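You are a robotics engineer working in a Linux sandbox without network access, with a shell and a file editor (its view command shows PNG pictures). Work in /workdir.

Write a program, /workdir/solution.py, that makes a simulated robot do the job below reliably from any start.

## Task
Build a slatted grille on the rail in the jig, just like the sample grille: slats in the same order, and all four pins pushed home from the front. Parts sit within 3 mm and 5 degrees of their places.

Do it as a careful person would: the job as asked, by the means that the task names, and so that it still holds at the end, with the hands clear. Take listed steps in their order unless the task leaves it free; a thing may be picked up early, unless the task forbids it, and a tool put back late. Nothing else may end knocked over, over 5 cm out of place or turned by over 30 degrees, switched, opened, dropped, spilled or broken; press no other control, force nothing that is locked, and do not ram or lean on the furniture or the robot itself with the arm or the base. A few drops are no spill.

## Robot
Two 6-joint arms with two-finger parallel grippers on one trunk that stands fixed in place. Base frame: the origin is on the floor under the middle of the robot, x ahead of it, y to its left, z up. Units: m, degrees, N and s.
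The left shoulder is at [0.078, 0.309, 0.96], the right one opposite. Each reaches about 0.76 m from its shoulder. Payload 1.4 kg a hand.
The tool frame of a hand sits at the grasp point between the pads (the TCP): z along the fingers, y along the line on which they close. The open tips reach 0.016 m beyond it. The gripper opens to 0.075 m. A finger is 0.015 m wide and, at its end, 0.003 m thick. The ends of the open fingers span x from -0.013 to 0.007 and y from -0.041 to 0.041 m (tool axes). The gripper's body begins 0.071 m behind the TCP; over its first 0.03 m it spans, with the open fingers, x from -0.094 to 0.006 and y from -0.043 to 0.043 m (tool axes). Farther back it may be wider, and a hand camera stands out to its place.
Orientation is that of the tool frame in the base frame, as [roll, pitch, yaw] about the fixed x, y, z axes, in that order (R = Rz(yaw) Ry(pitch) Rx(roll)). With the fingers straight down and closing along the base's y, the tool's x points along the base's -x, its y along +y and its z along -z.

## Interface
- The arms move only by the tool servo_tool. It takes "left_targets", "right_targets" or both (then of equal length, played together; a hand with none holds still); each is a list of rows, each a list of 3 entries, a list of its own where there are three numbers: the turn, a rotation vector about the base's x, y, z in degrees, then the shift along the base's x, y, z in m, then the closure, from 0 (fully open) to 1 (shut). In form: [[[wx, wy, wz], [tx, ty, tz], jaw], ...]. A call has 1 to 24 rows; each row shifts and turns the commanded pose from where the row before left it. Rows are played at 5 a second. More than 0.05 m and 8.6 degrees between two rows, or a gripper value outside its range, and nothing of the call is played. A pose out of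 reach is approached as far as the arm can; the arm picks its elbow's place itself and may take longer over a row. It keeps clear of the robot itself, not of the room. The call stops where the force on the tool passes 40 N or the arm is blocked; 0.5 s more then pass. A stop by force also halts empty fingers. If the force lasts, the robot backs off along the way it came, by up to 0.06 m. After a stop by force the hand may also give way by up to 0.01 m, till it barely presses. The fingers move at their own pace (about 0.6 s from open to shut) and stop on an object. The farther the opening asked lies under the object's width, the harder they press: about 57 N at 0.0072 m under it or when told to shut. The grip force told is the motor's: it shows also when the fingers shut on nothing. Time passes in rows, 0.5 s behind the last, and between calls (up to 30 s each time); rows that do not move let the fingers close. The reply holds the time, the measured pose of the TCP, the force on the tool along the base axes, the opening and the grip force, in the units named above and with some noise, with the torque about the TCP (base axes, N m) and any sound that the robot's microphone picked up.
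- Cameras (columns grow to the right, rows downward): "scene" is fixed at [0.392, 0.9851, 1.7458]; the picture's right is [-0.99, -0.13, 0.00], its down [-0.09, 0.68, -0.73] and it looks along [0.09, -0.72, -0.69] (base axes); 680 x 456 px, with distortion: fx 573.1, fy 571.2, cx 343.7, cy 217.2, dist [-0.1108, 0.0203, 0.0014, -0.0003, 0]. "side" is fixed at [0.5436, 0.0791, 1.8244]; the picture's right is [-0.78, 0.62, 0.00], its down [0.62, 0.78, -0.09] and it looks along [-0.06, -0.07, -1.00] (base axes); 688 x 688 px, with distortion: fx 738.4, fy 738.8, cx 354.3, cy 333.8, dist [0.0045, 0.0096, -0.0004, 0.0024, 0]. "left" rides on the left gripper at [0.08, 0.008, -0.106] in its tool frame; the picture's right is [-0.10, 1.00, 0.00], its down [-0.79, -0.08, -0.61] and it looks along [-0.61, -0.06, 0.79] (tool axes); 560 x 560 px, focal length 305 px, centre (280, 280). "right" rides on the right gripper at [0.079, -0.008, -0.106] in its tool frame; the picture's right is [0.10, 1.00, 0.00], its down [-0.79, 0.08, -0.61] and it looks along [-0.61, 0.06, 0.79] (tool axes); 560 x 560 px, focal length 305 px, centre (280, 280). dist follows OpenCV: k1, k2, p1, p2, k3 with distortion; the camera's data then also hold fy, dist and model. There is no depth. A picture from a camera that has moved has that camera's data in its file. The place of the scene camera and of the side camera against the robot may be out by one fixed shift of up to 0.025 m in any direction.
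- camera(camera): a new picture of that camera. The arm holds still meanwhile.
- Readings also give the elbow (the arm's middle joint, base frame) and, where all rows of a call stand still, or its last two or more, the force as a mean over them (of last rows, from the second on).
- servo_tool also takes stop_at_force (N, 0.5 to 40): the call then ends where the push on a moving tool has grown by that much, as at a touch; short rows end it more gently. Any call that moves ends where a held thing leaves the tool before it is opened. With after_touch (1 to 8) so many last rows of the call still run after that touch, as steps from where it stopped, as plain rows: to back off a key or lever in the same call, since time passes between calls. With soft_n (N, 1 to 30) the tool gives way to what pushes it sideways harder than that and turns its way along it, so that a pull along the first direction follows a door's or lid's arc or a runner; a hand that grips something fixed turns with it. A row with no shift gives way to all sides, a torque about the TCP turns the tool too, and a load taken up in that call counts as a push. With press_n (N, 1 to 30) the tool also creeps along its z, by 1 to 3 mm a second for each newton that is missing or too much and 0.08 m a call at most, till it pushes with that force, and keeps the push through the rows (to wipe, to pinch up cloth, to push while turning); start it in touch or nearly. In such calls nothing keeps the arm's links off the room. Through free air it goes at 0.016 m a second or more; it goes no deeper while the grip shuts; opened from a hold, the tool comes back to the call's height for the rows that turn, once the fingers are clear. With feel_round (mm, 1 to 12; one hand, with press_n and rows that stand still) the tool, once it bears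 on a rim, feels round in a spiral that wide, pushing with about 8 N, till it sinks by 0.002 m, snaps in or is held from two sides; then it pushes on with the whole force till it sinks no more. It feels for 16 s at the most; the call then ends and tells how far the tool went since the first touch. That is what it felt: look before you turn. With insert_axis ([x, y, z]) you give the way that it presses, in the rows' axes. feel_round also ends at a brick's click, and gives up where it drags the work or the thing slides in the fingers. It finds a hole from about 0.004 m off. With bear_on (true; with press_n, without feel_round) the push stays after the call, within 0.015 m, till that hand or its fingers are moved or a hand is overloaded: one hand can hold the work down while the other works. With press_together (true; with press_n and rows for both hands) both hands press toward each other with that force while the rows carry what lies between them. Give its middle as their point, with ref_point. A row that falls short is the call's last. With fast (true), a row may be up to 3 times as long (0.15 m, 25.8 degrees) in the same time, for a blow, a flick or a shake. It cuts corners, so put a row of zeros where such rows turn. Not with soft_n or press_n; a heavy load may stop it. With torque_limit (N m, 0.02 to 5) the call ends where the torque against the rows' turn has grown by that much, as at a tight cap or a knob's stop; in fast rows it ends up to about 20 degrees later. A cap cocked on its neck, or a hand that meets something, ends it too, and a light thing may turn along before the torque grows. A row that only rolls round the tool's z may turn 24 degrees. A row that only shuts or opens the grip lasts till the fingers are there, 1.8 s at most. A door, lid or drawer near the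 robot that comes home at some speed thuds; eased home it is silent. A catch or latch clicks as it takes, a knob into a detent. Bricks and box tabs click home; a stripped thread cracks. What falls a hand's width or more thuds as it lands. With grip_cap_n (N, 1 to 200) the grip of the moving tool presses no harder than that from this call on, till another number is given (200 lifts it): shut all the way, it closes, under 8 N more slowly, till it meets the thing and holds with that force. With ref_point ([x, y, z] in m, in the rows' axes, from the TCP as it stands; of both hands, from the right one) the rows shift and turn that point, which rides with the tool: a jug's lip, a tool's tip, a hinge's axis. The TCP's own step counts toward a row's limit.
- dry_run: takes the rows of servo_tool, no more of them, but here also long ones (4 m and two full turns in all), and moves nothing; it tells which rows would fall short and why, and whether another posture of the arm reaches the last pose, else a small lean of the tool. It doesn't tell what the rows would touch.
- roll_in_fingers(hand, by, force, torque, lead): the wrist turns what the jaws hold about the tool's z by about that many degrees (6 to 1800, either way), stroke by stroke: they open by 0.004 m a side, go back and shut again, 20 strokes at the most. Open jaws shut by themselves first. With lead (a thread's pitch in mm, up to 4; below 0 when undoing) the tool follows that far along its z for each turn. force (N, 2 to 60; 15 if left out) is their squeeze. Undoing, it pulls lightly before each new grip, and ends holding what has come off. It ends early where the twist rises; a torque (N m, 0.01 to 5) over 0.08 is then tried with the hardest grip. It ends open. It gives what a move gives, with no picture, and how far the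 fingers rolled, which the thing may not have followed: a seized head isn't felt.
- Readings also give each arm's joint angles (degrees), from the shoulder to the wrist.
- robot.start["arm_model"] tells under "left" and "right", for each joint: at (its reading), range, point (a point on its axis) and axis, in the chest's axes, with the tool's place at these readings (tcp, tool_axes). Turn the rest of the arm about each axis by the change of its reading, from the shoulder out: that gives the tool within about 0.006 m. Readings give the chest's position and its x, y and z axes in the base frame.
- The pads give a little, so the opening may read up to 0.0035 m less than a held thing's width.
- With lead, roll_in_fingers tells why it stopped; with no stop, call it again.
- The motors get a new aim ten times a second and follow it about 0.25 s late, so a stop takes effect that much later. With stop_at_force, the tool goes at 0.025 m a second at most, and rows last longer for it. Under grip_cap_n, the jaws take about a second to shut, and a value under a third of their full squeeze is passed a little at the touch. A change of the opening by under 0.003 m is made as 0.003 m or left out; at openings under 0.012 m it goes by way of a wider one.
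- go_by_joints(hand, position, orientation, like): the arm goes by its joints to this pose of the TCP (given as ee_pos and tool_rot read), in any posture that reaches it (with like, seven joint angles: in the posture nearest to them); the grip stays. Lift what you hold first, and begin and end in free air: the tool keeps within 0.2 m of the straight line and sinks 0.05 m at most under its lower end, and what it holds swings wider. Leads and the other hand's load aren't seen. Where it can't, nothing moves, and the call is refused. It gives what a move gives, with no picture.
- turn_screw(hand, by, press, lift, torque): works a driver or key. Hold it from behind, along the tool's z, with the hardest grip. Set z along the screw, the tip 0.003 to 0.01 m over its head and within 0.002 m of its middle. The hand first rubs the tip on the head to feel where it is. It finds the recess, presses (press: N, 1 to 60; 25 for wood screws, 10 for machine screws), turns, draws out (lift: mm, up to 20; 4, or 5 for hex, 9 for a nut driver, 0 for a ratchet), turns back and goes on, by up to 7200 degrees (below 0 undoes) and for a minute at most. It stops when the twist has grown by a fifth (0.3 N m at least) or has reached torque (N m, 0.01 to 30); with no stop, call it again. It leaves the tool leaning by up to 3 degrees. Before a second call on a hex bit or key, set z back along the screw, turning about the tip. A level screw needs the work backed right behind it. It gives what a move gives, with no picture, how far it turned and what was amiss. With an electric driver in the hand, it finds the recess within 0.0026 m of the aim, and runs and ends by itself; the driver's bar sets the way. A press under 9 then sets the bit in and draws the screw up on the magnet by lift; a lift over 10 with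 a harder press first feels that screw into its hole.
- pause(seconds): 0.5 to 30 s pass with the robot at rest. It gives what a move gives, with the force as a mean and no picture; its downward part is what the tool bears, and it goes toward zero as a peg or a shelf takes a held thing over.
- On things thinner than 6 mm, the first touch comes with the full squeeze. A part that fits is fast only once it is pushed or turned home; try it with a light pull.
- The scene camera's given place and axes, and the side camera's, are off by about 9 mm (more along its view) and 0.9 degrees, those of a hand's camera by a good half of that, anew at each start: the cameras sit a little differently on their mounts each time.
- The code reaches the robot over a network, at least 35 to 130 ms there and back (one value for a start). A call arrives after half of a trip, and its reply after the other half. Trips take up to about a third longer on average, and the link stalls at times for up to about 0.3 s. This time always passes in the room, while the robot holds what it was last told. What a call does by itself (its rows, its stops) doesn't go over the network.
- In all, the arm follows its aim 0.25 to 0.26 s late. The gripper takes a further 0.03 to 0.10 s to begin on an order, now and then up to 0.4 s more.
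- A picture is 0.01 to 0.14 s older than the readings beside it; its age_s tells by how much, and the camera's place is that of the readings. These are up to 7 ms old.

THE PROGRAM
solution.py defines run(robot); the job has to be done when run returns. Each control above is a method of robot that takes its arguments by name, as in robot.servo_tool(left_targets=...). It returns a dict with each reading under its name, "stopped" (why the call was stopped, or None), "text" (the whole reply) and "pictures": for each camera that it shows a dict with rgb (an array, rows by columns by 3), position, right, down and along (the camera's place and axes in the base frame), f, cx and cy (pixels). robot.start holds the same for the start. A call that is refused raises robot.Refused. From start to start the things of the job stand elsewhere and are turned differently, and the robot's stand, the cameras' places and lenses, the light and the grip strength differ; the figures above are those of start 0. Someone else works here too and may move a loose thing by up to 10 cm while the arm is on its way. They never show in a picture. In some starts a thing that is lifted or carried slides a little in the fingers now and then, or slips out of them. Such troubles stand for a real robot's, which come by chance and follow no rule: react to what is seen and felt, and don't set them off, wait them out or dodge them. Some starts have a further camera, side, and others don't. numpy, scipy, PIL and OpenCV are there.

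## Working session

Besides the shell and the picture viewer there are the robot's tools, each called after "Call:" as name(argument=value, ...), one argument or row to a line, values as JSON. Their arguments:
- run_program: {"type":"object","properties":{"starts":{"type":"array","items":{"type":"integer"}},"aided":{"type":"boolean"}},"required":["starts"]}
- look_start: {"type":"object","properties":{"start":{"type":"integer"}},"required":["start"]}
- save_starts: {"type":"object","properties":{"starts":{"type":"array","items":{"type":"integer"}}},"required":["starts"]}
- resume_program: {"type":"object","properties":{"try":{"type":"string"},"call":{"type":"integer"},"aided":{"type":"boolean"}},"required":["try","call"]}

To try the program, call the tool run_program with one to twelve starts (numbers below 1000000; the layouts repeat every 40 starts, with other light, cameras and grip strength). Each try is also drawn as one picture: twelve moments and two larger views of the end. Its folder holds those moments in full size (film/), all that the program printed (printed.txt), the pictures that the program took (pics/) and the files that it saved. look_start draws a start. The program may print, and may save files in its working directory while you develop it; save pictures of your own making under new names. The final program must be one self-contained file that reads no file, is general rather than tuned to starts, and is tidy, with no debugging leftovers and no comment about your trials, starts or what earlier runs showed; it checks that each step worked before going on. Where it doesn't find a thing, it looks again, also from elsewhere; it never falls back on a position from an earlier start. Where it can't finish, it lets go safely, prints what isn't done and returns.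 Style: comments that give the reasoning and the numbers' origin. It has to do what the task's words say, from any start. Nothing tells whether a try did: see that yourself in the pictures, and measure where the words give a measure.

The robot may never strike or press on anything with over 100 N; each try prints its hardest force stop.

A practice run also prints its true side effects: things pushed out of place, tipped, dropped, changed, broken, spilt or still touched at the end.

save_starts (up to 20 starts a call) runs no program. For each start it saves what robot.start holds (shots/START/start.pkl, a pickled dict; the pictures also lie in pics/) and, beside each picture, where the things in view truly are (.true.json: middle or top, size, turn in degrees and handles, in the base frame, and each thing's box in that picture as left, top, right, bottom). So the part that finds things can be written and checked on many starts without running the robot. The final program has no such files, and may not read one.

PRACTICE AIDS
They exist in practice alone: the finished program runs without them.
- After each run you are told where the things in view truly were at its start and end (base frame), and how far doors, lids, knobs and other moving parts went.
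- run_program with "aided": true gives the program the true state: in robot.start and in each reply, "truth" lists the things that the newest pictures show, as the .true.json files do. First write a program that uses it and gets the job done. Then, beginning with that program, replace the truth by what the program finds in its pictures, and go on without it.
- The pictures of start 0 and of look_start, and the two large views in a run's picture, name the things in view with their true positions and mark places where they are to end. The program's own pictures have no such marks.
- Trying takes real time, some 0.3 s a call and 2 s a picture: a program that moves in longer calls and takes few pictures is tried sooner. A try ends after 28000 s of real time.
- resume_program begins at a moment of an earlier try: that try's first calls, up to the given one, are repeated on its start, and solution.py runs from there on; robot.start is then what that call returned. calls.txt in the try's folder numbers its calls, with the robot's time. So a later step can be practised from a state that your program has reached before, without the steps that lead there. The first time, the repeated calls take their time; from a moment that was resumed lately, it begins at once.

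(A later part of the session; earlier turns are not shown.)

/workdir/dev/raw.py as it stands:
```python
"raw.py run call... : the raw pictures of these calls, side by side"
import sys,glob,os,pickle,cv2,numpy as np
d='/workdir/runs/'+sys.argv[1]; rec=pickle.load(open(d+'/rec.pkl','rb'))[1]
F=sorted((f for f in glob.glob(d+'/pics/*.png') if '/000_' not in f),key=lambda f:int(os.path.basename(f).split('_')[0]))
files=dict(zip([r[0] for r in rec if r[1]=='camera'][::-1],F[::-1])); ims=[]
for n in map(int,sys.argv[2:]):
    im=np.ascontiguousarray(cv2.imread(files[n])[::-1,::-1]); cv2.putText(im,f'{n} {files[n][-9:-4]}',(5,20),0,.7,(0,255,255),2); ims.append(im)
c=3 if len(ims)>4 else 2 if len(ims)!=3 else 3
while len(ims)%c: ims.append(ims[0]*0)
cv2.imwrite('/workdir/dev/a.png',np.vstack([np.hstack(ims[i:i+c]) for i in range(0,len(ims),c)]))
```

```bash
cd /workdir && cat src/80_grasp.py
```

```text
# ----------------------------------------------------------------------------
# Grasps
# ----------------------------------------------------------------------------

class Grasp:
    """A hold on a part, in the part's frame. The hand comes along the way, tilted about the line
    on which it closes, until its leading corner is at the depth past the part's origin."""

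    def __init__(self, kind, way, closing, depth, along, tilt):
        turn = np.transpose([np.cross(closing, way), closing, way]) @ rot(Y * tilt * DEG)
        pad = turn @ PAD
        sideways = Y * along * MM - pad + way * (pad @ way)
        self.tool = pose(sideways + way * (depth - (TIP @ turn.T @ way).max()), turn)
        self.way, self.span = way, norm(girth(kind, self.tool))
        self.cost = (tilt / 40) ** 2 + abs(along) / 80


def girth(kind, tool):
    """The way from one pad to the other through a part, for a pose of the tool on it."""
    if kind is PIN:
        return unit(tool[:3, 1] * (1, 1, 0)) * (12.4 if tool[2, 3] > 0 else 5.6) * MM
    return 2 * kind.half * max((X, -X, Z, -Z), key=lambda face: tool[:3, 1] @ face)


def bar_grasps(kind, ways, closings, alongs, tilts):
    """The tips go 4 mm past a slat's far face, and 18 mm onto anything deeper."""
    return [Grasp(kind, way, closing, min(abs(kind.half @ way) + 4 * MM, 18 * MM - abs(kind.half @ way)), *rest)
            for way, closing, *rest in itertools.product(ways, closings, alongs, tilts)]


@functools.cache
def fitting_grasps(kind):
    """Grasps from the grille's front, where the hand has room all the way down between the stiles."""
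    if kind is PIN:
        return [Grasp(kind, -Z, Y, -1.5 * MM, 0, tilt) for tilt in range(-75, 76, 5)]
    alongs = range(-30, 31, 10) if kind is STILE else (-12, 0, 12)
    return bar_grasps(kind, [X], [Z, -Z], alongs, (-45, -30, -18, -9, 0, 9, 18, 30, 45))


@functools.cache
def passing_grasps(kind):
    """Grasps that leave a bar's middle or a pin's head free for the other hand."""
    if kind is PIN:
        return [Grasp(kind, Z, Y, -6 * MM, 0, tilt) for tilt in (0, 20, -20, 40, -40)]
    alongs, tilts = (-80, -62, -45, 45, 62, 80), range(-50, 51, 10)
    alongs = [along for along in alongs if abs(along) * MM < kind.half[1] - 0.015]
    return bar_grasps(kind, [X], [Z, -Z], alongs, tilts) + bar_grasps(kind, [Z, -Z], [X], alongs, tilts)


@functools.cache
def meeting_places():
    """Poses of a part before the jig; about one in a hundred suits a given pair of grasps."""
    random, count = np.random.default_rng(0), 80000
    return poses(random.uniform((-0.26, -0.16, 0.05), (-0.06, 0.16, 0.3), (count, 3)),
                 Rotation.random(count, random).as_rotvec())


class Hands(Survey):
    """Picks parts up and passes them from hand to hand."""

    HOVER = 30 * MM   # from where a hand goes straight in, and to where it comes straight out
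    SPARE = 16 * MM   # how much wider than a part the fingers open
    PASSING = 2.5     # what a hand-over costs, against grasps and postures

    def strain(self, arm, q):
        """A cost for postures that reach across the robot or come near the joints' ends;
        infinite beyond the room kept there."""
        room = arm.room(q)
        cost = (2 * self.ROOM / np.maximum(room, self.ROOM)) ** 2 + (q[..., 0] / (60 * DEG)) ** 4
        return np.where(room > self.ROOM, cost, np.inf)

    @staticmethod
    def cramp(arm, space, postures):
        """A cost for an arm that comes near things behind its fingers; infinite under 7 mm."""
        gap = 30 * MM
        for q in postures:
            gap = space.clearance(arm.shapes(q, 0)[2:-1], gap)
            if gap < 7 * MM:
                return np.inf
        return 30 * MM / gap - 1

    def fittings(self, part, courses, arms, grasps=None):
        """Ways to hold a part so that an arm can lead it through the stations of a course: (cost, arm,
        grasp, the stations turned to suit, the course's side). Courses go by the side of the end that
        goes in first, or 0; the other hand's camera sees that end best on its own side."""
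        grasps = grasps or fitting_grasps(part.kind)
        found = []
        for arm, (side, stations) in itertools.product(arms, courses.items()):
            stations = np.array(stations)[None] @ part.kind.same[:, None]
            space = self.space(arm, alone=True, without=[part])
            for grasp in grasps:
                postures = arm.solve(self.jig.place() @ stations @ grasp.tool)
                costs = grasp.cost + self.strain(arm, postures).max(1) + 2 * (side == arm.side)
                if part.kind is PIN:  # to fix its tip, the two cameras must see it from different sides
                    lenses = stations[:, 0, :3, :3] @ unit((grasp.tool @ arm.mount)[:3, 3])
                    costs += 3 * ramp(-arm.side * lenses[:, 1], 0, 1)
                for i in cheapest(costs):
                    cost = costs[i] + self.cramp(arm, space, postures[i])
                    if cost < np.inf and all(arm.clearance(space, q, 2 * MM, grasp.span + 4 * MM) > MM
                                             for q in postures[i]):
                        found.append((cost, arm, grasp, stations[i], side))
                        break
        return sorted(found, key=lambda entry: entry[0])

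    def picks(self, part, arm, grasps, skews=((0, 0, 0),), most=1):
        """Ways to pick a part up: (cost, arm, grasp, the tool's poses on the part and before it, the
        opening). A skewed hand (degrees about the part's axes) turns the part to its pads as it shuts."""
        T, space = part.place(), self.space(arm, alone=True, without=[part])
        below = part.parent if part.parent in self.racks + [self.block] else None
        floor = at(below.place(), below.shape.corners)[:, 2].max() if below else at(T, part.shape.corners)[:, 2].min()
        # What lies is taken from above, and a bar that leans on something from any side.
        leans = part.kind is not PIN and abs(T[2, 1]) > 0.4
        options = [(grasp, same, skew) for grasp in grasps for same in part.kind.same
                   if (T @ same)[2, :3] @ (grasp.tool[:3, 2] if part.kind is PIN else grasp.way) < leans - 0.6
                   for skew in skews]
        if not options:
            return []
        holds = np.array([same @ grasp.tool for grasp, same, _ in options])
        turns = np.array([skew for _, _, skew in options]) * DEG
        pivots = holds[:, :3, 3] * Y
        tools = T @ poses(pivots, turns) @ poses(-pivots, np.zeros(3)) @ holds
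        spans = np.array([grasp.span for grasp, _, _ in options])
        openings = np.minimum(spans + self.SPARE + 0.04 * np.linalg.norm(turns, axis=1), FULL_OPENING)
        lowest = carried(tools, TIP)[..., 2].min(1) - np.abs(tools[:, 2, 1]) * (openings / 2 + 2 * MM)
        tools[:, 2, 3] += np.maximum(0, floor + (MM if below else 0) - lowest)
        ways = np.array([(T @ same)[:3, :3] @ grasp.way if leans else -Z for grasp, same, _ in options])
        tools = np.stack([tools, poses(-ways * self.HOVER, np.zeros(3)) @ tools], 1)
        postures = arm.solve(tools)
        costs = [grasp.cost for grasp, _, _ in options] + self.strain(arm, postures).max(1) \
            + 14 * np.linalg.norm(turns, axis=1)
        found = []
        for i in cheapest(costs)[:600]:
            cost = costs[i] + self.cramp(arm, space, postures[i]) if len(found) < most else np.inf
            if cost < np.inf and arm.clearance(space, postures[i, 1], 0.008, openings[i]) >= 0.008 \
                    and space.clearance(arm.shapes(postures[i, 0], openings[i])[:2], MM, bench=0) > -0.5 * MM:
                found.append((cost, arm, options[i][0], inv(T) @ tools[i], openings[i]))
        return found

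    def meeting(self, part, giver, held, grasp, then):
        """Where the giver, holding the part with its tool at held, can offer it to the other
        hand's grasp: low over the clear bench before the jig, and near the posture that the taker
        goes to then. Gives a cost and the part's pose, or None."""
        taker, opening = self.other(giver), grasp.span + self.SPARE
        hands = Space(hand_shapes(held, norm(girth(part.kind, held)) + self.SPARE))
        close = (5 if part.kind is PIN else 12) * MM
        if hands.clearance(hand_shapes(grasp.tool, opening), close, bench=-1) < close \
                or norm((held - grasp.tool)[:3, 3]) < 0.025:
            return None
        x, y, z = meeting_places()[:, :3, 3].T
        costs = 50 * np.maximum(0, -0.14 - x) + 12 * np.abs(y) + 15 * z
        places, postures = self.jig.place() @ meeting_places(), []
        for arm, tool, away, near in ((giver, held, held[:3, 2], giver.q), (taker, grasp.tool, grasp.way, then)):
            likely = arm.room(arm.angles(places @ tool)) > self.ROOM
            places, costs, postures = places[likely], costs[likely], [q[likely] for q in postures]
            postures.append(arm.solve(places[:, None] @ np.array([tool, shifted(tool, -away * self.HOVER)])))
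            costs += self.strain(arm, postures[-1]).max(1) + stride(postures[-1][:, 0], near)
        space = self.space(giver, alone=True, without=[part])
        for i in cheapest(costs)[:150]:
            if space.clearance([(part.shape, places[i])], 0.02) >= 0.02 and all(
                    arm.clearance(space, q, 0.02, opening) >= 0.02
                    for arm, own in zip((giver, taker), postures) for q in own[i]):
                mine, yours = ([arm.shapes(q, opening) for q in own[i]] for arm, own in zip((giver, taker), postures))
                if all(Space(a).clearance(b, gap) >= gap for a, b, gap in (
                        (mine[0], yours[1], 0.012), (mine[1], yours[0], 0.012), (mine[0][2:], yours[0][2:], 0.012),
                        (mine[0], yours[0][4:], 0.03), (mine[0][4:], yours[0], 0.03))):
                    return costs[i], places[i]
        return None

    def handings(self, part, giver, held, takes):
        """Ways to pass a part on into one of the takes, each a (cost, grasp, posture to go on to)."""
        for (cost, grasp, then), same in itertools.product(takes, part.kind.same):
            found = self.meeting(part, giver, inv(same) @ held, grasp, then)
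            if found:
                yield cost + found[0], same, grasp, found[1]

    # --- acting

    def clasp(self, arm, part):
        """Shuts the hand on a part, which turns flat to the pads. Tells whether it is there."""
        self.grip(arm, 0)
        T = inv(arm.place()) @ part.place()
        through = girth(part.kind, inv(T))
        if abs(arm.width + MM - norm(through)) > 3.2 * MM:
            return False
        nearest = at(T, at(inv(T), TIP.mean(0)) * (Z if part.kind is PIN else Y))
        turn = rotvec(Rotation.align_vectors([Y], [T[:3, :3] @ unit(through)])[0].as_matrix())
        T = shifted(turned(T, turn, nearest), -Y * nearest)
        turns = (3, 8, 1) if part.kind is PIN else (1.5, 1.5, 1)  # a round head pivots easily
        arm.held = part.put(arm.place() @ T, doubt((1.5, 0.3, 1.5), turns, inv(T) @ pose(PAD)), arm)
        return True

    def confirm(self, shots, part, slack):
        """How well the shots show the part, where it was believed to be or else within the slack."""
        def agreement():
            seen = np.array([shot.seen[part] for shot in shots])
            return seen @ [shot.agreement[part] for shot in shots] / (seen.sum() + 0.5)

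        if agreement() < 0.75:
            T, scan = part.place(), Scan([self.freeze(shot, without=[part]) for shot in shots])
            twists = self.random.multivariate_normal(np.zeros(6), slack, 2000)
            tries = T @ poses(twists[:, :3], twists[:, 3:])
            starts = [T, *tries[np.argsort(-scan.outlined(part.shape, tries, 3 * MM))[:5]]]
            T, best, _ = max((polish(shots, part.kind, T, slack / 4) for T in starts), key=lambda fit: fit[1])
            log("  confirm", part.kind.name, round(agreement(), 2), round(best, 2), mmdeg(twist_between(part.place(), T)))  #DBG
            if best > max(0.55, agreement() + 0.15):
                part.put(T, slack / 25, part.parent)
                for shot in shots:
                    self.learn(shot)
        return agreement()

    def check_hold(self, arm, *shots):
        """Measures afresh how the part sits in the fingers, where it may have slid or turned.
        The shots are the other hand's; the hand's own camera sees little of a turn between the pads."""
        part = arm.held
        pads = inv(part.state) @ pose(PAD)
        part.loosen(doubt((1, 0.2, 1), (0.5, 3 if part.kind is PIN else 1, 0.5), pads))
        slack = doubt((6, 0.5, 6), (1, 8, 1), pads)
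        if self.confirm([self.look(arm), *map(self.learn, shots)], part, slack) < 0.45:
            eye = self.view(at(part.place(), part.kind.rough.corners), 0.2, (-0.3, -arm.side, 0.7), 50, of=[part])
            if self.confirm([self.look(eye), self.look(arm)], part, 6 * slack) < 0.35:
                raise Trouble(f"the {part.kind.name} can't be made out in the fingers")

    def hover_over(self, part, arm, tool, before, opening):
        """Brings the hand before its pose on the part, and looks whether that still lies there."""
        arm.opening = opening
        self.make_way(arm, [arm.solve(part.place() @ tool)])
        self.travel(arm, arm.solve(part.place() @ before))
        slack = doubt((2, 2, 0.2), (0.5, 0.5, 1), level(part.place()))
        part.loosen(slack)
        if self.confirm([self.look(arm)], part, 4 * slack) < 0.5:
            self.lose(part)

    def pick(self, part, arm, tools, opening):
        self.hover_over(part, arm, *tools, opening)
        tool, before = part.place() @ tools
        self.settle(arm, tool, 0.55)
        if not self.clasp(arm, part):
            self.grip(arm, opening)
            self.glide(arm, before, 5 * MM)
            self.lose(part)
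        self.glide(arm, shifted(arm.aim(), Z * self.HOVER), 5 * MM)
        self.check_hold(arm)

    def hand_over(self, part, grasp, place):
        giver = part.parent
        taker, opening = self.other(giver), grasp.span + self.SPARE
        before = shifted(grasp.tool, -grasp.way * self.HOVER)
        self.park(taker)
        self.travel(giver, giver.solve(place @ inv(part.state)))
        taker.opening = opening
        self.travel(taker, taker.solve(part.place() @ before))
        self.settle(taker, part.place() @ before)
        self.check_hold(giver, self.shoot(taker))
        self.settle(taker, part.place() @ grasp.tool, 0.55)
        if not self.clasp(taker, part):
            self.grip(taker, opening)
            self.glide(taker, part.place() @ before)
            raise Trouble(f"the {taker.name} hand missed the {part.kind.name}")
        self.let_go(giver, self.SPARE)
        self.check_hold(taker, self.shoot(giver))

    def let_go(self, arm, spare, way=None):
        """Opens the fingers by the spare width and draws the hand back."""
        arm.held = None
        self.grip(arm, arm.width + spare)
        self.glide(arm, shifted(arm.aim(), -(arm.aim()[:3, 2] if way is None else way) * self.HOVER), 6 * MM)

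    def fingertips(self, spot, way, count):
        """Many poses of a shut hand that points roughly along the way, with the leading corner of
        its tip at the spot. Gives them and their slants from the way."""
        tools = poses(spot, Rotation.random(count, self.random).as_rotvec())
        tools = tools[tools[:, :3, 2] @ way > 0.35]
        corner = np.clip(4 * tools[:, :3, 0] @ way, -1, 1)
        tools = tools @ poses(np.outer(corner, TIP[1] - TIP[0]) / 2 - TIP.mean(0), np.zeros(3))
        return tools, np.arccos(tools[:, :3, 2] @ way)

    @staticmethod
    def remoteness(arm, part, places):
        """How far off a bar's better end is for a grasp. Across the arm's way it needs a hand that
        points straight down, which reaches 0.11 m less far than one at 45 degrees."""
        ends = (carried(places, np.outer((1, -1), Y) * (part.kind.half[1] - 0.02)) - arm.root[:3, 3]) * (1, 1, 0)
        across = np.abs(np.cross(unit(ends), places[:, None, :3, 1])[..., 2])
        return (np.linalg.norm(ends, axis=2) + 0.11 * across).min(1)

    def drags(self, part, arm):
        """Ways to put shut fingers beside a bar's end, or over its far edge, and to drag that end
        over the bench: (cost, arm, the tool's first and last pose, the bar's last pose)."""
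        T, corners = part.place(), at(part.place(), part.shape.corners)
        tools, slant = self.fingertips(np.zeros(3), -Z, 250000)
        along, heading, length, raised, behind = self.random.uniform(
            (-1, -np.pi, 0.04, 0, 0.01), (1, np.pi, 0.12, 1, 0.03), (len(tools), 5)).T
        along = np.sign(along) * (part.kind.half[1] - 0.02) - 0.025 * along
        way, across = np.c_[np.cos(heading), np.sin(heading), 0 * heading], unit(np.cross(T[:3, 1], Z))
        ahead = np.outer(np.sign(way @ across), across)
        grab, half = at(T, np.outer(along, Y)), np.ptp(corners @ across) / 2
        tools[:, :3, 3] += (grab - ahead * (half + behind[:, None])) * (1, 1, 0) + Z * (corners[:, 2].min() + 5 * MM)
        likely = (np.abs(way @ across) > 0.75) & (arm.room(arm.angles(tools)) > 0)
        tools, slant, along, length, raised, way, ahead, grab = (
            a[likely] for a in (tools, slant, along, length, raised, way, ahead, grab))
        fingers = carried(tools, np.vstack([shape.solids[0].probes for shape in FINGERS.values()]))
        over = np.einsum("hnj,hj->hn", fingers - grab[:, None], ahead) > -half
        lift = np.max(over * (corners[:, 2].max() - fingers[..., 2]), 1)
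        tools[:, 2, 3] += lift
        # The hand gets steeper as it goes, and the bar turns about its centre of percussion.
        tips, pull = carried(tools, TIP).mean(1), way * length[:, None]
        lasts = poses(tips + pull, 0.5 * raised[:, None] * np.cross(tools[:, :3, 2], -Z)) \
            @ poses(-tips, np.zeros(3)) @ tools
        lever = np.outer(along + part.kind.half[1] ** 2 / 3 / along, T[:3, 1])
        places = poses(grab + pull, np.cross(unit(lever), unit(lever + pull))) @ poses(-grab, np.zeros(3)) @ T
        path = np.stack([tools, lasts, shifted(tools, Z * self.HOVER), shifted(lasts, Z * self.HOVER)], 1)
        postures = arm.solve(path)
        costs = self.remoteness(arm, part, places) / 0.015 + (lift / 0.01) ** 2 + slant + self.strain(arm, postures).max(1) / 2
        space = self.space(arm, alone=True, without=[part])
        for i in cheapest(costs)[:4000]:
            if space.clearance([(part.shape, place) for place in between(T, places[i], (1, 0.6))], 0.015, 0) >= 0.015 \
                    and all(space.clearance(arm.shapes(q, 0)[:2], 0.008, 0) >= 0.008
                            and space.clearance(arm.shapes(q, 0)[2:-1], 0.01) >= 0.01
                            for q in (*postures[i], postures[i, :2].mean(0))):
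                yield costs[i], arm, tools[i], lasts[i], places[i]

    def draw_near(self, part):
        """Swings a bar that can't be grasped as it lies. Dragged by an end, it slides round before
        it can tip over."""
        options = [] if part.parent or part.kind is PIN else [
            drag for arm in self.arms for drag in itertools.islice(self.drags(part, arm), 1)]
        if not options:
            raise Trouble(f"no way to pick up the {part.kind.name}")
        cost, arm, first, last, place = min(options, key=lambda option: option[0])
        log("DRAG", arm.name, first[:3, 2].round(2), first[:3, 3].round(3), last[:3, 3].round(3), place[:3, 3].round(3), place[:2, 1].round(2))  #DBG
        before, first, last, place = inv(part.place()) @ np.array([shifted(first, Z * self.HOVER), first, last, place])
        self.hover_over(part, arm, first, before, 0)
        first, last, place = part.place() @ np.array([first, last, place])
        self.settle(arm, shifted(first, 3 * MM * Z))
        self.glide(arm, shifted(first, -3 * MM * Z), 2 * MM)
        self.glide(arm, shifted(last, -3 * MM * Z), 4 * MM)
        self.glide(arm, shifted(between(last, first, [0.06])[0], Z * self.HOVER))
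        part.put(place, doubt(0, 0)).known = False
        self.find_again(part)
        if not part.known:
            self.lose(part)

    def put_down(self, part):
        """Lays a held part on the clear bench before the jig."""
        arm, count = part.parent, 400
        spots = poses(self.random.uniform((-0.19, -0.1, 3 * MM), (-0.07, 0.1, 3 * MM), (count, 3)),
                      np.outer(self.random.uniform(-np.pi, np.pi, count), Z))
        rests = [pose(17 * MM * Z)] if part.kind is PIN else [
            rest @ side for rest in part.kind.rests for side in (UPRIGHT, UPSIDE_DOWN)]
        places = np.vstack([self.jig.place() @ spots @ rest for rest in rests])
        tools = places @ inv(part.state)
        postures = arm.solve(np.stack([tools, shifted(tools, Z * self.HOVER)], 1))
        space = self.space(arm, alone=True)
        for i in cheapest(self.strain(arm, postures).max(1) + 3 * tools[:, 2, 2]):
            *shapes, _ = arm.shapes(postures[i, 0], arm.width + self.SPARE)
            if space.clearance(shapes[:2] + [(part.shape, places[i])], 0.02, bench=0) >= 0.02 \
                    and space.clearance(shapes[2:], 0.01) >= 0.01:
                self.travel(arm, postures[i, 1])
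                self.glide(arm, tools[i], 4 * MM)
                part.put(places[i], doubt(0, 0)).known = False  # it may topple as the fingers open
                return self.let_go(arm, self.SPARE, -Z)
        raise Trouble(f"no room to put down the {part.kind.name}")

    def best_pick(self, part, fittings):
        """A pick in a fitting grasp, or else in one from which the part can be passed on, or None."""
        limit = fittings[0][0] + self.PASSING
        options = [(cost + pick[0], *pick[1:]) for cost, arm, grasp, *_ in fittings if cost < limit
                   for pick in self.picks(part, arm, [grasp])]
        for grasps in (fitting_grasps(PIN), passing_grasps(PIN)) if part.kind is PIN else ():
            options = options or [pick for arm in self.arms for pick in self.picks(part, arm, grasps)]
        if options or part.kind is PIN:
            return min(options, key=lambda pick: pick[0], default=None)
        # A rack's slot lets a slat rock, but not turn.
        skews = [(0, y, z) for y in range(-20, 21, 10) for z in range(-30, 31, 15)] if part.parent is None \
            else [(0, y, 0) for y in range(-14, 15, 7)]
        picks = [pick for arm in self.arms for pick in self.picks(part, arm, passing_grasps(part.kind), skews, 12)]
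        return next((pick for choice in (0, 1) for pick in sorted(picks, key=lambda pick: pick[0]) if any(
            self.handings(part, pick[1], pick[2].tool, self.takes(part, fittings, pick[1])[choice][:12]))), None)

    def take_up(self, part, fittings):
        for _ in range(4):
            best = self.best_pick(part, fittings)
            if best:
                cost, arm, _, tools, opening = best
                log("PICK", part.kind.name, arm.name, round(cost, 1), mmdeg(twist_between(np.eye(4), tools[0])), (arm.solve(part.place() @ tools[0]) / DEG).round())  #DBG
                return self.pick(part, arm, tools, opening)
            self.draw_near(part)
        raise Trouble(f"the {part.kind.name} stays out of reach")

    def fetch(self, part, courses):
        """Gets the part into a hand that can lead it along one of the courses. Gives that one's side."""
        fittings = self.fittings(part, courses, self.arms)
        if not fittings:
            raise Stuck(f"neither hand can reach the {part.kind.name}'s place")
        if part.parent not in self.arms:
            self.take_up(part, fittings)
        for _ in range(5):
            usual, same = min(itertools.product(fitting_grasps(part.kind), part.kind.same),
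                              key=lambda pair: apart(inv(part.state @ pair[1]), pair[0].tool))
            actual = copy.copy(usual)
            actual.tool = inv(part.state @ same)
            if actual.tool[:3, 1] @ usual.tool[:3, 1] > 0.9 and norm((actual.tool - usual.tool)[:3, 3]) < 0.015:
                best = min((cost for cost, arm, *_ in fittings if arm is part.parent), default=0)
                for cost, _, _, stations, side in self.fittings(part, courses, [part.parent], [actual]):
                    if cost < best + self.PASSING + 1:
                        part.rename(same @ inv(stations[0]) @ courses[side][0])
                        log("HELD", part.parent.name, side, round(cost, 1))  #DBG
                        return side
            self.pass_on(part, self.takes(part, fittings, part.parent))
        raise Trouble(f"no good hold on the {part.kind.name}")

    def takes(self, part, fittings, giver):
        """The other hand's two choices: fitting grasps, and grasps to hand the part back from."""
        return ([(cost, grasp, arm.solve(self.jig.place() @ stations[0] @ grasp.tool))
                 for cost, arm, grasp, stations, _ in fittings if arm is not giver],
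                sorted(((grasp.cost, grasp, Arm.EASY) for grasp in passing_grasps(part.kind) if grasp.cost < 1.2),
                       key=lambda take: take[0]))

    def pass_on(self, part, choices):
        giver = part.parent
        for choice in choices:
            options = list(itertools.islice(self.handings(part, giver, inv(part.state), choice), 8))
            if options:
                cost, same, grasp, place = min(options, key=lambda option: option[0])
                part.rename(same)
                log("PASS", round(cost, 1), place[:3, 3].round(2), place[:3, 1].round(1), grasp.tool[:3, 2].round(1), round(grasp.tool[1, 3] / MM), (giver.solve(place @ inv(part.state)) / DEG).round(), (self.other(giver).solve(place @ grasp.tool) / DEG).round())  #DBG
                return self.hand_over(part, grasp, place)
        raise Trouble(f"no way to pass the {part.kind.name} to the other hand")


def cheapest(costs):
    """The numbers of the finite costs, from the least up."""
    return np.argsort(costs)[:np.isfinite(costs).sum()]
```

```bash
cd /workdir && cat src/25_parts.py; ./rg 034_start206 75 83 200
```

```text
# ----------------------------------------------------------------------------
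# The things of the job. Sizes (mm) were measured by fitting these shapes to pictures.
# Fixtures have their origin on the bench, x away from the robot. Slats, stiles and
# the rail have theirs in the middle: x through the grille, y along them.
# ----------------------------------------------------------------------------

RAIL_TOP = 80     # top of the bottom rail over the bench, in the jig and in the sample
SHOULDER = 89.5   # half a stile's length without its tenons
TENON = 22        # a tenon's length
JOINT_Y = 89      # mortises and pin holes, from a rail's middle
HOLE_DEPTH = 11   # pin holes, from a rail's mortised face
STILE_Y = 87      # a stile's middle, from the grille's
SLAT_WIDTH = {BEECH: 20, WHITE: 13, WALNUT: 13}
SLAT_COUNT = {BEECH: 5, WHITE: 4, WALNUT: 2}
SLOTS = range(-95, 96, 38)            # a rack's slots along its x, their floor 8 mm up
SOCKETS = (-67.5, -22.5, 22.5, 67.5)  # the pin block's holes along its y


def add_rail(shape, back, face):
    """A rail between the heights of its plain back and its mortised face."""
    out = np.sign(face - back)
    shape.box(9, 100, (back, face), BEECH, 0.1)
    for end in (JOINT_Y, -JOINT_Y):
        shape.patch((0, end, face), X, out * Y, oblong(4.15, 7.1), BEECH, HOLE)
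        for side in (1, -1):
            shape.patch((9 * side, end, face - out * HOLE_DEPTH), side * Y, Z, ring(2.9, 10), BEECH, HOLE)
    return shape


def add_screws(shape, places):
    for place in places:
        shape.patch(place, X, Y, ring(3.5, 8), PINE, BLUE).screws.append(np.multiply(place, MM))
    return shape


def jig_shape():
    shape = add_rail(Shape(), 40, RAIL_TOP).box(40, 125, (0, 40), PINE, 0.8)
    for side in (1, -1):
        shape.box(14, (side * 100.5, side * 122), (40, 140), PINE, 0.8)
        shape.box((side * 9.5, side * 30), 70, (40, 68), PINE, 0.8)
    return add_screws(shape, itertools.product((28, -28), (112, -112), [40])).done()


def rack_shape(veiled):
    """Until the parts are surveyed, a veil over each seat hides what a part there would hide."""
    shape = Shape().box(112, 60, (0, 8), PINE, 0.8)
    walls = [-112] + [slot + half for slot in SLOTS for half in (-3.5, 3.5)] + [112]
    for ridge in zip(walls[::2], walls[1::2]):
        shape.box(ridge, 60, (8, 12), PINE, 0.8)
    for slot in SLOTS if veiled else ():
        shape.bulk((slot - 2, slot + 2), 81, (12, 26), ROBOT)
    return add_screws(shape, [(-106, 54, 12), (106, -54, 12)]).done()


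def block_shape():
    return add_screws(Shape().box(18, 90, (0, 16), PINE, 0.8), [(-12, 84, 16), (12, -84, 16)]).done()


def sample_shape():
    low, high = RAIL_TOP, RAIL_TOP + 2 * SHOULDER
    shape = Shape().box(39.5, 110, (0, 39.5), PINE, 0.8).bulk(3, 80, (low, high), ANY)
    shape.box(9, 100, (40, low), BEECH).box(9, 100, (high, high + 32), BEECH)
    return shape.box(9, (74, 100), (low, high), BEECH).box(9, (-74, -100), (low, high), BEECH).done()


def stile_shape():
    """The groove is on the side of +z."""
    shape = Shape().box(9, SHOULDER, (-13, 5), BEECH, 0.1)
    for end in (1, -1):
        shape.box((end * 3.9, end * 9), SHOULDER, (5, 13), BEECH, 0.1)
        shape.box(3.85, (end * SHOULDER, end * (SHOULDER + TENON)), (-9, 5), PINE, 0.8)
        for side in (1, -1):
            shape.patch((3.85 * side, end * (SHOULDER + HOLE_DEPTH), STILE_Y - JOINT_Y), side * Y, Z,
                        ring(3.3, 10), PINE, HOLE)
    return shape.done()


def pin_shape():
    """The origin is under the head, and the shaft points along -z."""
    return Shape().rod((6.2, 5.2), (0, 9), WALNUT).rod((2.8, 2.8), (-17, 0), WALNUT).done()


class Kind:
    """A sort of thing: its shape, the turns that leave it the same, the ways it can lie, and
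    a rough shape by which to spot it."""

    def __init__(self, name, shape, same, rests, rough=None):
        self.name, self.shape, self.same = name, shape, np.array(same)
        self.rests = [shifted(T, -Z * at(T, shape.corners)[:, 2].min()) for T in rests]
        self.rough = rough.done() if rough else shape
        self.half = self.rough.corners.max(0)


UPRIGHT, FLAT, UPSIDE_DOWN = spin(Y, 0), spin(Y, 90), spin(Y, 180)
END_FOR_END = [UPRIGHT, spin(Z, 180)]
JIG = Kind("jig", jig_shape(), END_FOR_END, [UPRIGHT],
           Shape().box(9, 100, (64, RAIL_TOP), BEECH).box(40, 125, (0, 40), PINE))
RACK = Kind("rack", rack_shape(veiled=True), END_FOR_END, [UPRIGHT], Shape().box(112, 60, (0, 12), PINE))
BARE_RACK = rack_shape(veiled=False)
BLOCK = Kind("pin block", block_shape(), END_FOR_END, [UPRIGHT])
SAMPLE = Kind("sample grille", sample_shape(), END_FOR_END, [UPRIGHT],
              Shape().box(39.5, 110, (0, 40), PINE).box(9, 100, (40, 291), BEECH))
STILE = Kind("stile", stile_shape(), END_FOR_END, [FLAT, UPRIGHT], Shape().box(9, SHOULDER, 13, BEECH))
RAIL = Kind("top rail", add_rail(Shape(), 16, -16).done(), END_FOR_END, [UPRIGHT, FLAT])
# A fallen pin leans on its head's rim and its tip: 3.5 mm down over 17 mm is 11 degrees.
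PIN = Kind("pin", pin_shape(), [spin(Z, a) for a in range(0, 360, 15)], [spin(Y, 79), UPSIDE_DOWN])
SLATS = {material: Kind(name + " slat", Shape().box(3, 81, SLAT_WIDTH[material] / 2, material, 0.85).done(),
                        END_FOR_END + [spin(X, 180), UPSIDE_DOWN], [FLAT, UPRIGHT])
         for material, name in ((BEECH, "beech"), (WHITE, "white"), (WALNUT, "walnut"))}
[75] pic l cam [-0.3 0.1 0.2 -0. -0. -0. ] ji:0.96 st:0.91 tora:1.00
[75] HELD left 0 1.0
[76] mv l 18 t=149 err [-71.5 9.3 -50.9] F [0.2, 0.5, 0.2] w 0.0 40.0 stopped in row 6 (left hand): the held thing left the tool; the commanded pose is now the measured one ['stopped in row 6 (left ha
[76] TROUBLE the stile is not where it was bring>travel>play>lose
[76] CHECKPOINT trouble
[76] view left cost 1.1
[77] mv l 6 t=151 err [ 1.9 -2.5 -0.9] F [1.7, -4.3, 0.6] w 6.1 0.0 
[78] pic l cam [ 0.3 -1.3 0.3 0.1 -0.1 -0.2] ji:0.95 st:0.80 tora:1.00 whsl:0.99 whsl:0.99 whsl:0.99 whsl:0.99 wasl:0.92 wasl:0.93
[78] view left cost 1.3
[79] mv l 13 t=155 err [-0.2 0.5 2.9] F [-0.5, 3.9, -1.0] w 6.1 0.0 
[80] pic l cam [-0.4 -2.2 -0.6 0.1 0.1 -0.1] ji:0.94 st:0.97 tora:1.00 whsl:0.98 whsl:0.99 whsl:1.00 whsl:1.00 wasl:1.00 wasl:0.97
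[80] part stile 0.93 [0.478 0.033 0.753]
[80] TROUBLE no way to pick up the stile bring>fetch>take_up>draw_near
[80] CHECKPOINT trouble
[80] TROUBLE no way to pick up the stile bring>fetch>take_up>draw_near
[80] CHECKPOINT trouble
[80] TROUBLE no way to pick up the stile bring>fetch>take_up>draw_near
[80] CHECKPOINT trouble
[80] TROUBLE no way to pick up the stile bring>fetch>take_up>draw_near
[80] CHECKPOINT trouble
[80] TROUBLE no way to pick up the stile bring>fetch>take_up>draw_near
[80] CHECKPOINT trouble
[80] TROUBLE no way to pick up the stile bring>fetch>take_up>draw_near
[80] CHECKPOINT trouble
[80] TROUBLE no way to pick up the stile bring>fetch>take_up>draw_near
[80] CHECKPOINT trouble
[81] mv l 24 t=189 err [-0.3 -0.7 0.7] F [-0.5, -1.2, -0.4] w 6.1 0.1 
[82] mv l 1 t=190 err [ 0.6 -0.5 1.3] F [2.7, -0.7, 1.8] w 6.1 0.0 
[83] mv r 3 t=191 err [ 1. 2.5 -0.6] F [-0.4, 0.0, -0.8] w 6.5 0.1 
[83] real 316 cpu 66 MB 293 began 06:49
```

```bash
cd /workdir && ./lg 034_start212 150 | sed -n 14,60p | grep -v "TROUBLE out of the left arm's reach persist"; echo; ./rg 034_start212 200 208 200 | head -30
```

```text
[87] HELD right 0 0.7
[96]   AIM [-0.5 -0.7  7.4] [-0.5 -0.7  7.4]
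[97]   PECK 0 [0. 0. 0.] [0. 0. 0.] [-0.4 -0.9 -3.2]
[100]   SEEN [-0.2 -0.8 -2.4] [-0.2 -0.8 -2.4]
[101]   PECK 1 [-0.  0.  0.] [0.1 0.4 0. ] [-1.2 -0.5 -6.2]
[104]   SEEN [ 0.3 -0.5 -5.5] [ 0.3 -0.5 -5.5]
[106]   SINK 1 [[-0.2, -0.2, 0.6]]
[112]   PROUD stile 0.91 [[-0.6, -0.3, 0.2]]
[112] SET stile
[112] PICK white slat right 0.8 [   0.    45.    12.6  127.3 -127.3    0. ] [ 38. -61. 108.  45.  -0. -56.]
[118] PASS 13.8 [ 0.42 -0.02  0.88] [-0.   0.6  0.8] [ 1.  -0.3  0. ] 15 [ 12. -42.  78.  64.  53.  88.] [-55. -69. 113. -10.  49. -67.]
[132] HELD left 1 6.9
[141]   AIM [-1.2 -3.4  6.6] [-1.7 -2.9  6.8]
[142]   PECK 0 [0. 0. 0.] [0. 0. 0.] [-1.1 -0.8 -7.9]
[145]   SEEN [-1.3 -0.1 -7.1] [-1.9 -1.3 -6.8]
[148]   PECK 0 [0. 0. 0.] [0. 0. 0.] [-1.2 -0.3 -0.6]
[151]   SEEN [-1.   0.3  0.4] [-0.3  0.6  0.4]
[151]    pivot [-1.4 -1.  -0.2]
[152]   PECK 1 [-0.  0.  0.] [ 0.2 -0.3  0. ] [-2.3 -2.   0. ]
[155]   SEEN [-1.4 -0.3  0.4] [-0.4 -0.1  0.3]
[155]    pivot [-1.6 -1.2  0. ]
[156]   PECK 2 [ 0.1 -0.6  0. ] [ 0.4 -0.3  0. ] [-0.9 -1.8 -0.8]
[159]   SEEN [-1.6  0.2  0.2] [-0.3  0.1  0.2]
[159]    pivot [-1.9 -1.2 -0.1]
[160]   PECK 3 [0.4 0.5 0. ] [ 0.6 -0.6  0. ] [-0.8 -0.7 -0.8]
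[163]   SEEN [-3.  -0.4  0.3] [-2.3 -0.3  0.2]
[163]    pivot [-1.6 -1.6  0.2]
[164]   PECK 4 [-0.8 -0.1  0. ] [ 1.9 -0.2  0. ] [-0.5 -1.2 -1.2]
[167]   SEEN [-0.8 -0.3 -0. ] [-0.1 -0.  -0.1]
[167]    pivot [-1.4 -1.6 -0.2]
[168]   PECK 5 [ 0.7 -0.5  0. ] [ 1.6 -0.3  0. ] [-0.2 -0.9 -0.3]
[171]   SEEN [-1.2 -0.2  0.3] [-0.4 -0.1  0.3]
[171]    pivot [-2.4 -1.7 -0.7]
[172]   PECK 6 [-0.3  1.   0. ] [ 2.1 -0.4  0. ] [-3.  -2.  -1.1]
[175]   SEEN [-2.2 -0.7  0.2] [-1.6 -0.1  0.1]
[175]    pivot [-2.6 -0.   0.4]
[176]   PECK 7 [-0.5 -0.9  0. ] [2.8 0.1 0. ] [ 0.1 -2.4 -0.5]
[179]   SEEN [ 0.2 -1.3  0.4] [ 0.8 -1.1  0.4]
[179]    pivot [-1.7 -2.5 -0.6]
[180]   PECK 8 [1.1 0.4 0. ] [2.1 0.2 0. ] [ 1.2 -1.7 -0.6]
[183]   SEEN [ 0.9 -0.8  0.1] [ 1.4 -0.6  0.1]
[183]    pivot [-1.4 -2.3 -0.1]
[184]   PECK 9 [-1.1  0.5  0. ] [2.  0.7 0. ] [-2.3 -2.  -1.5]
[187]   SURPRISE 0.87 [0.97]
[187]   SEEN [-1.5 -0.8  0.9] [-1.1 -0.8  0.9]
[187]    pivot [-2.1 -2.9 -0.5]
[188]   PECK 10 [ 0.6 -1.2  0. ] [2.  1.4 0. ] [ 1.2 -1.7 -0.6]

[200] mv l 18 t=388 err [-1.3 -4.5 3.9] F [1.7, -1.6, 0.2] w 12.0 51.3 
[200] PECK 13 [ 1.4 -0.3 0. ] [1.8 2.7 0. ] [ -0.8 -1.9 -11.4]
[201] mv l 3 t=389 err [-1.7 -2.9 -1.2] F [-0.3, 0.5, -0.1] w 12.0 50.9 
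[203] pic l cam [-0. 0.4 0.2 -0.1 0. -0. ] ji:0.99 st:0.98 st:0.49 tora:1.00 whsl:1.00
[203] pic r cam [-0.2 0.1 -0.1 0. -0. -0. ] ji:0.93 st:0.93 st:0.93
[203] SEEN [-0.6 -2.3 -9.5] [ 2.9 -1.8 -9.7]
[203] pivot [-2.1 -0.2 -0.4]
[204] mv l 7 t=392 err [-1.6 -2.3 3.1] F [1.2, -1.2, 1.7] w 12.0 50.7 
[205] mv l 21 t=397 err [ 0.7 -3.5 7.9] F [-3.6, 2.5, 7.0] w 12.0 50.9 
[206] mv l 9 t=400 err [ 1. -3. 2.7] F [0.8, -0.6, 2.0] w 12.0 51.2 
[206] SINK 1 [[2.3, -3.2, 2.5], [0.0, -3.2, 2.8]]
[207] mv l 1 t=401 err [ 0.8 -3.1 7.4] F [2.4, -2.6, 0.2] w 17.0 0.1 
[208] mv l 9 t=403 err [-2.3 1.4 -2.3] F [0.1, 0.3, -0.2] w 17.0 0.0 
[208] TROUBLE out of the left arm's reach set_slat>leave>glide>slide
[208] CHECKPOINT trouble
[208] TROUBLE out of the left arm's reach persist>back_out>glide>slide
[208] CHECKPOINT trouble
[208] TROUBLE out of the left arm's reach persist>back_out>glide>slide
[208] CHECKPOINT trouble
[208] TROUBLE out of the left arm's reach persist>back_out>glide>slide
[208] CHECKPOINT trouble
[208] TROUBLE out of the left arm's reach persist>back_out>glide>slide
[208] CHECKPOINT trouble
[208] TROUBLE out of the left arm's reach persist>back_out>glide>slide
[208] CHECKPOINT trouble
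[208] TROUBLE out of the left arm's reach persist>back_out>glide>slide
[208] CHECKPOINT trouble
[208] TROUBLE out of the left arm's reach persist>back_out>glide>slide
[208] CHECKPOINT trouble
[208] TROUBLE out of the left arm's reach clear_away>back_out>glide>slide
```

```bash
cd /workdir && ./lg 034_start230 150 | sed -n 3,90p
```

```text
[18] sample [3, 1, 4, 1, 3, 1, 3, 1, 4, 1, 3] 0.5896568
[20] sample [3, 1, 4, 1, 3, 1, 3, 1, 4, 1, 3] 0.573706
[40] PICK stile left 1.3 [  5.8 -11.4   0.  -73.3 -62.6  62.6] [  -8.  -66.  125.   31.   -9. -100.]
[47] HELD left 0 0.5
[56]   AIM [1.5 0.1 8. ] [1.5 0.1 8. ]
[57]   PECK 0 [0. 0. 0.] [0. 0. 0.] [-2.   0.  -8.2]
[60]   SEEN [-0.3  0.2 -9.2] [-0.3  0.2 -9.2]
[62]   SINK 1 [[0.5, 1.1, -0.1]]
[68]   PROUD stile 0.94 [[1.2, 0.2, -0.0]]
[68] SET stile
[68] PICK stile left 1.3 [  5.8  -8.6   0.   73.3 -62.6 -62.6] [-33. -44.  84.  58.   6.  52.]
[75] HELD left 0 0.6
[84]   AIM [-0.  -0.4  7.2] [-0.  -0.4  7.2]
[85]   PECK 0 [0. 0. 0.] [0. 0. 0.] [-1.6  0.4 -0.7]
[88]   SEEN [-1.8 -0.3 -0.1] [-1.8 -0.3 -0.1]
[89]   PECK 1 [-0.  0.  0.] [0.9 0.1 0. ] [-0.9  0.8 -7.3]
[92]   SEEN [ 1.4  0.4 -6.5] [ 1.4  0.4 -6.5]
[94]   SINK 1 [[0.9, 1.0, 0.5]]
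[100]   PROUD stile 0.95 [[-1.0, -0.2, 0.7]]
[100] SET stile
[100] PICK white slat left 1.7 [  0.1  48.1  14.3 116.4 116.4 -20.5] [-57. -41.  70.  45. -11.  31.]
[107] PASS 5.1 [0.38 0.1  0.79] [-0.8  0.5 -0.2] [ 1.  -0.2  0. ] 1 [-11. -64. 118.  18. -47.  12.] [ 49. -51. 112. -22. -10.  79.]
[120] HELD right 1 1.5
[130]   AIM [ 0.1 -3.9  8.6] [-0.7 -4.3  8.5]
[131]   PECK 0 [0. 0. 0.] [0. 0. 0.] [ -1.2  -2.2 -27.5]
[134]   SEEN [ -0.    0.1 -13.7] [ -0.7  -0.6 -13.9]
[137]   PECK 0 [0. 0. 0.] [0. 0. 0.] [ -1.   -1.9 -12. ]
[140]   SEEN [ -2.1  -1.2 -12.8] [ -0.3  -1.5 -12.7]
[140]    pivot [-0.3 -0.5 -8.5]
[143]   SINK 1 [[-0.9, 0.0, 3.7], [-0.6, 0.0, 2.6]]
[149]   confirm white slat 0.52 0.6 [-0.2 -0.1 -1.1  0.1 -0.2  0.2]
[149]   PROUD white slat 0.52 [[-1.0, 0.0, 1.2], [-0.3, 0.0, 1.1]]
[149] SET white slat
[149] DOUBT stile 0.34
[151]   confirm stile 0.09 0.09 [-0.4 -1.8  0.1 -0.  -0.4  1. ]
[151]   PROUD stile 0.09 [[0.5, -0.2, 1.0]]
[153]   confirm stile 0.16 0.27 [-1.9  9.1  0.2 -3.2  2.   2.1]
[153]   PROUD stile 0.16 [[0.6, -0.4, 1.0]]
[153] TROUBLE the stile is not where it was advance>undisturbed>proud>lose
[191] PICK stile left 0.7 [  5.1 -45.    0.   69.3 -69.3 -69.3] [-16. -69. 120.  28.   2.  -6.]
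[197] PASS 12.3 [0.37 0.05 1.02] [0.7 0.2 0.7] [1.  0.2 0. ] 29 [-19. -84. 135. -47. -59. -47.] [ 25. -58.  97. -53.  69.  71.]
[212] HELD right 0 2.5
[217]   SURPRISE 0.87 [0.97]
[223]   AIM [-2.1 -0.7  3.8] [-2.1 -0.7  3.8]
[224]   PECK 0 [0. 0. 0.] [0. 0. 0.] [-1.4 -0.1 -9.4]
[227]   SEEN [-0.4 -0.4 -8.9] [-0.4 -0.4 -8.9]
[229]   SINK 1 [[1.3, 0.3, 12.8]]
[233]   SINK 2 [[0.9, 0.6, 12.5]]
[237]   SINK 4 [[1.8, 0.4, 12.5]]
[239] TROUBLE the stile sticks advance>add>set_stile>sink
[244] DOUBT white slat 0.09
[246]   PROUD white slat 0.96 [[0.6, -1.4, 1.6], [-0.2, -1.4, 0.6]]
[255] PICK stile left 2.0 [  5.9  18.6   0.  -73.3 -62.6  62.6] [-40. -43.  80.  60.  -8. -47.]
[261] PASS 7.5 [0.37 0.17 0.92] [-0.3  0.1 -0.9] [1.  0.2 0. ] -47 [  4. -67. 102.  67. -74.  84.] [ 39. -49.  86. -29.  57.  17.]
[277] PASS 7.5 [0.35 0.18 0.9 ] [-0.3 -0.3  0.9] [ 1.  -0.2  0. ] -19 [ 42. -52.  94. -33.  66. -22.] [  4. -91. 144. -10. -65.  60.]
[290] HELD left 0 1.0
[300]   AIM [1.1 0.  7.7] [1.1 0.  7.7]
[301]   PECK 0 [0. 0. 0.] [0. 0. 0.] [-1.  -1.5 -4.3]
[304]   SEEN [-0.4 -1.  -3.6] [-0.4 -1.  -3.6]
[306]   SINK 1 [[6.2, -0.1, 13.2]]
[308]   SURPRISE 0.77 [0.84 0.75 0.84 0.84 0.77]
[310]   SINK 2 [[5.3, -0.1, 13.1]]
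[312]   SURPRISE 0.77 [0.84 0.84 0.84 0.84 0.84]
[314]   SINK 4 [[6.3, -1.1, 13.6]]
[316] TROUBLE the stile sticks advance>add>set_stile>sink
[317] DOUBT white slat 0.38
[319]   confirm white slat 0.64 0.69 [ 2.7 -1.9 -0.9 -0.  -1.3 -0.7]
[319]   PROUD white slat 0.64 [[0.2, -0.0, 1.5], [-0.0, -0.0, 0.9]]
[319] PASS 8.1 [0.4  0.13 0.97] [ 0.   0.3 -1. ] [1.  0.2 0. ] -47 [ -2. -85. 115.  25. -70.  57.] [ 33. -54.  93. -50.  65.  13.]
[332] PASS 6.9 [0.41 0.18 0.9 ] [-0.  -0.2  1. ] [ 1.  -0.2  0. ] -19 [ 38. -44.  85. -43.  55.   4.] [  4. -68. 103.  50. -68.  86.]
[346] HELD left 0 1.0
[351] DOUBT stile 0.54
[353]   PROUD stile 0.89 [[0.7, -1.3, -0.3]]
[353] HELD left 0 0.9
[362]   AIM [-1.6  0.2  5.7] [-1.6  0.2  5.7]
[363]   PECK 0 [0. 0. 0.] [0. 0. 0.] [-1.2 -0.8 -5.5]
[366]   SEEN [ 0.1 -0.3 -4.7] [ 0.1 -0.3 -4.7]
[368]   SINK 1 [[3.6, -0.4, 12.6]]
[372]   SINK 2 [[4.0, 0.2, 12.8]]
[376]   SINK 4 [[4.0, -0.6, 13.4]]
[378] TROUBLE the stile sticks advance>add>set_stile>sink
[383] DOUBT white slat 0.52
[385]   PROUD white slat 0.8 [[1.0, 0.5, 1.8], [-0.1, 0.5, 0.9]]
[389] PICK stile left 1.9 [  5.8  18.6  -0.  -73.3 -62.6  62.6] [-14. -55. 104.  51.  -5. -29.]
[395] HELD left 0 1.0
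[399] DOUBT white slat 0.55
[401]   PROUD white slat 0.82 [[0.4, 0.0, 2.1], [-0.1, 0.0, 0.9]]
[401] HELD left 0 1.0
```

```bash
cd /workdir && ./rg 034_start230 128 153 170; ./py dev/raw.py 034_start230 133 134 139 140 148 149 151 153
```

```text
[128] mv r 9 t=262 err [-1.4 -0.2 -0.6] F [-0.9, -0.7, 0.3] w 12.0 57.4 
[128] settle [-0.7 0.4 0.8]
[130] pic r cam [-0.1 0.1 0.5 -0. 0. -0. ] st:0.97 st:0.93 whsl:0.98
[130] pic l cam [-0.1 -0.6 -0.3 -0. -0. 0. ] ji:0.92 st:0.88 st:0.83 tora:1.00 besl:0.98 whsl:0.93 whsl:0.94 whsl:0.99 wasl:0.99
[130] AIM [ 0.1 -3.9 8.6] [-0.7 -4.3 8.5]
[131] mv r 16 t=267 err [-0.4 -0.7 3.6] F [0.7, 1.2, -0.1] w 12.0 57.8 
[131] PECK 0 [0. 0. 0.] [0. 0. 0.] [ -1.2 -2.2 -27.5]
[132] mv r 3 t=269 err [-1.2 -0.5 -2.9] F [0.1, -0.4, -0.7] w 12.0 57.9 
[134] pic r cam [-0.3 -0. 0.1 0. 0. -0. ] ji:1.00 st:0.94 st:0.90 whsl:0.97
[134] pic l cam [-0.1 -0.3 -0.3 -0. -0. 0. ] ji:0.90 st:0.91 st:0.85 tora:1.00 besl:1.00 whsl:0.93 whsl:1.00 whsl:0.94 whsl:0.99 wasl:0.97
[134] SEEN [ -0. 0.1 -13.7] [ -0.7 -0.6 -13.9]
[135] mv r 6 t=272 err [-0.3 -2.4 2.2] F [-1.3, -1.9, 0.2] w 12.0 57.9 
[136] mv r 4 t=273 err [-0.7 -0.9 -0.3] F [0.2, 0.5, 0.8] w 12.0 58.0 
[137] mv r 16 t=277 err [-1.2 -0.8 1.5] F [-4.0, -3.9, 1.0] w 12.0 57.9 
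[137] PECK 0 [0. 0. 0.] [0. 0. 0.] [ -1. -1.9 -12. ]
[138] mv r 3 t=278 err [-2.1 -0.8 -6.3] F [0.0, -0.3, 0.6] w 12.0 57.6 
[140] pic r cam [-0.2 0. 0.2 0. 0.1 -0. ] ji:0.97 st:0.93 st:0.93 tora:1.00 whsl:0.99 wasl:1.00
[140] pic l cam [-0.2 -0.4 -0.2 -0. -0. 0. ] ji:0.87 st:0.90 st:0.91 tora:0.99 besl:1.00 whsl:0.92 whsl:1.00 whsl:0.93 whsl:0.99 wasl:0.88
[140] SEEN [ -2.1 -1.2 -12.8] [ -0.3 -1.5 -12.7]
[140] pivot [-0.3 -0.5 -8.5]
[141] mv r 6 t=281 err [-2.3 0.8 3. ] F [1.2, 0.4, -3.8] w 12.0 57.5 
[142] mv r 21 t=286 err [-0.7 -0.4 3.4] F [-5.2, -6.9, 6.2] w 12.0 57.9 
[143] mv r 9 t=288 err [-1.2 -0.3 2. ] F [-0.2, -0.7, 0.9] w 12.0 57.9 
[143] SINK 1 [[-0.9, 0.0, 3.7], [-0.6, 0.0, 2.6]]
[144] mv r 1 t=289 err [-0.9 0.1 5.1] F [0.5, 0.1, 0.2] w 17.0 0.0 
[145] mv r 8 t=292 err [-2.7 0. -4.6] F [0.5, 1.2, -2.1] w 17.0 0.1 
[146] mv r 7 t=294 err [-1.7 -1.8 -6.7] F [2.3, 2.4, -1.5] w 17.0 0.1 
[147] mv r 1 t=295 err [-1.8 -2.3 -6.6] F [1.2, 1.0, -2.2] w 0.0 44.6 
[148] pic l cam [-0.1 -0.3 -0. -0. -0. 0. ] ji:0.79 st:0.44 st:0.85 tora:1.00 besl:0.99 whsl:0.94 whsl:0.91 whsl:0.96 whsl:0.96 wasl:0.94
[149] pic r cam [ 0.1 -0. 0.4 -0. -0. 0. ] ji:0.66 st:0.00 st:0.81 whsl:0.20
[149] confirm white slat 0.52 0.6 [-0.2 -0.1 -1.1 0.1 -0.2 0.2]
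[149] PROUD white slat 0.52 [[-1.0, 0.0, 1.2], [-0.3, 0.0, 1.1]]
[149] SET white slat
[149] CHECKPOINT part
[149] DOUBT stile 0.34
[149] view left cost 0.7
[150] mv l 13 t=302 err [ 0.3 -2.1 -3.5] F [4.3, 1.1, 2.3] w 5.5 0.0 
[151] pic l cam [ 0.2 -0.9 0.2 0.2 0.1 0. ] ji:0.98 st:0.09 st:0.91 tora:1.00
[151] confirm stile 0.09 0.09 [-0.4 -1.8 0.1 -0. -0.4 1. ]
[151] PROUD stile 0.09 [[0.5, -0.2, 1.0]]
[151] view left cost 1.3
[152] mv l 10 t=307 err [0.8 0.2 2.6] F [-0.1, 1.2, -0.5] w 5.5 0.2 
[153] pic l cam [ 0.8 -0.4 0.4 0.1 0.1 -0. ] ji:0.98 st:0.16 st:0.92 tora:0.97
[153] confirm stile 0.16 0.27 [-1.9 9.1 0.2 -3.2 2. 2.1]
[153] PROUD stile 0.16 [[0.6, -0.4, 1.0]]
[153] TROUBLE the stile is not where it was advance>undisturbed>proud>lose
[153] CHECKPOINT trouble
[153] view left cost 3.8
```

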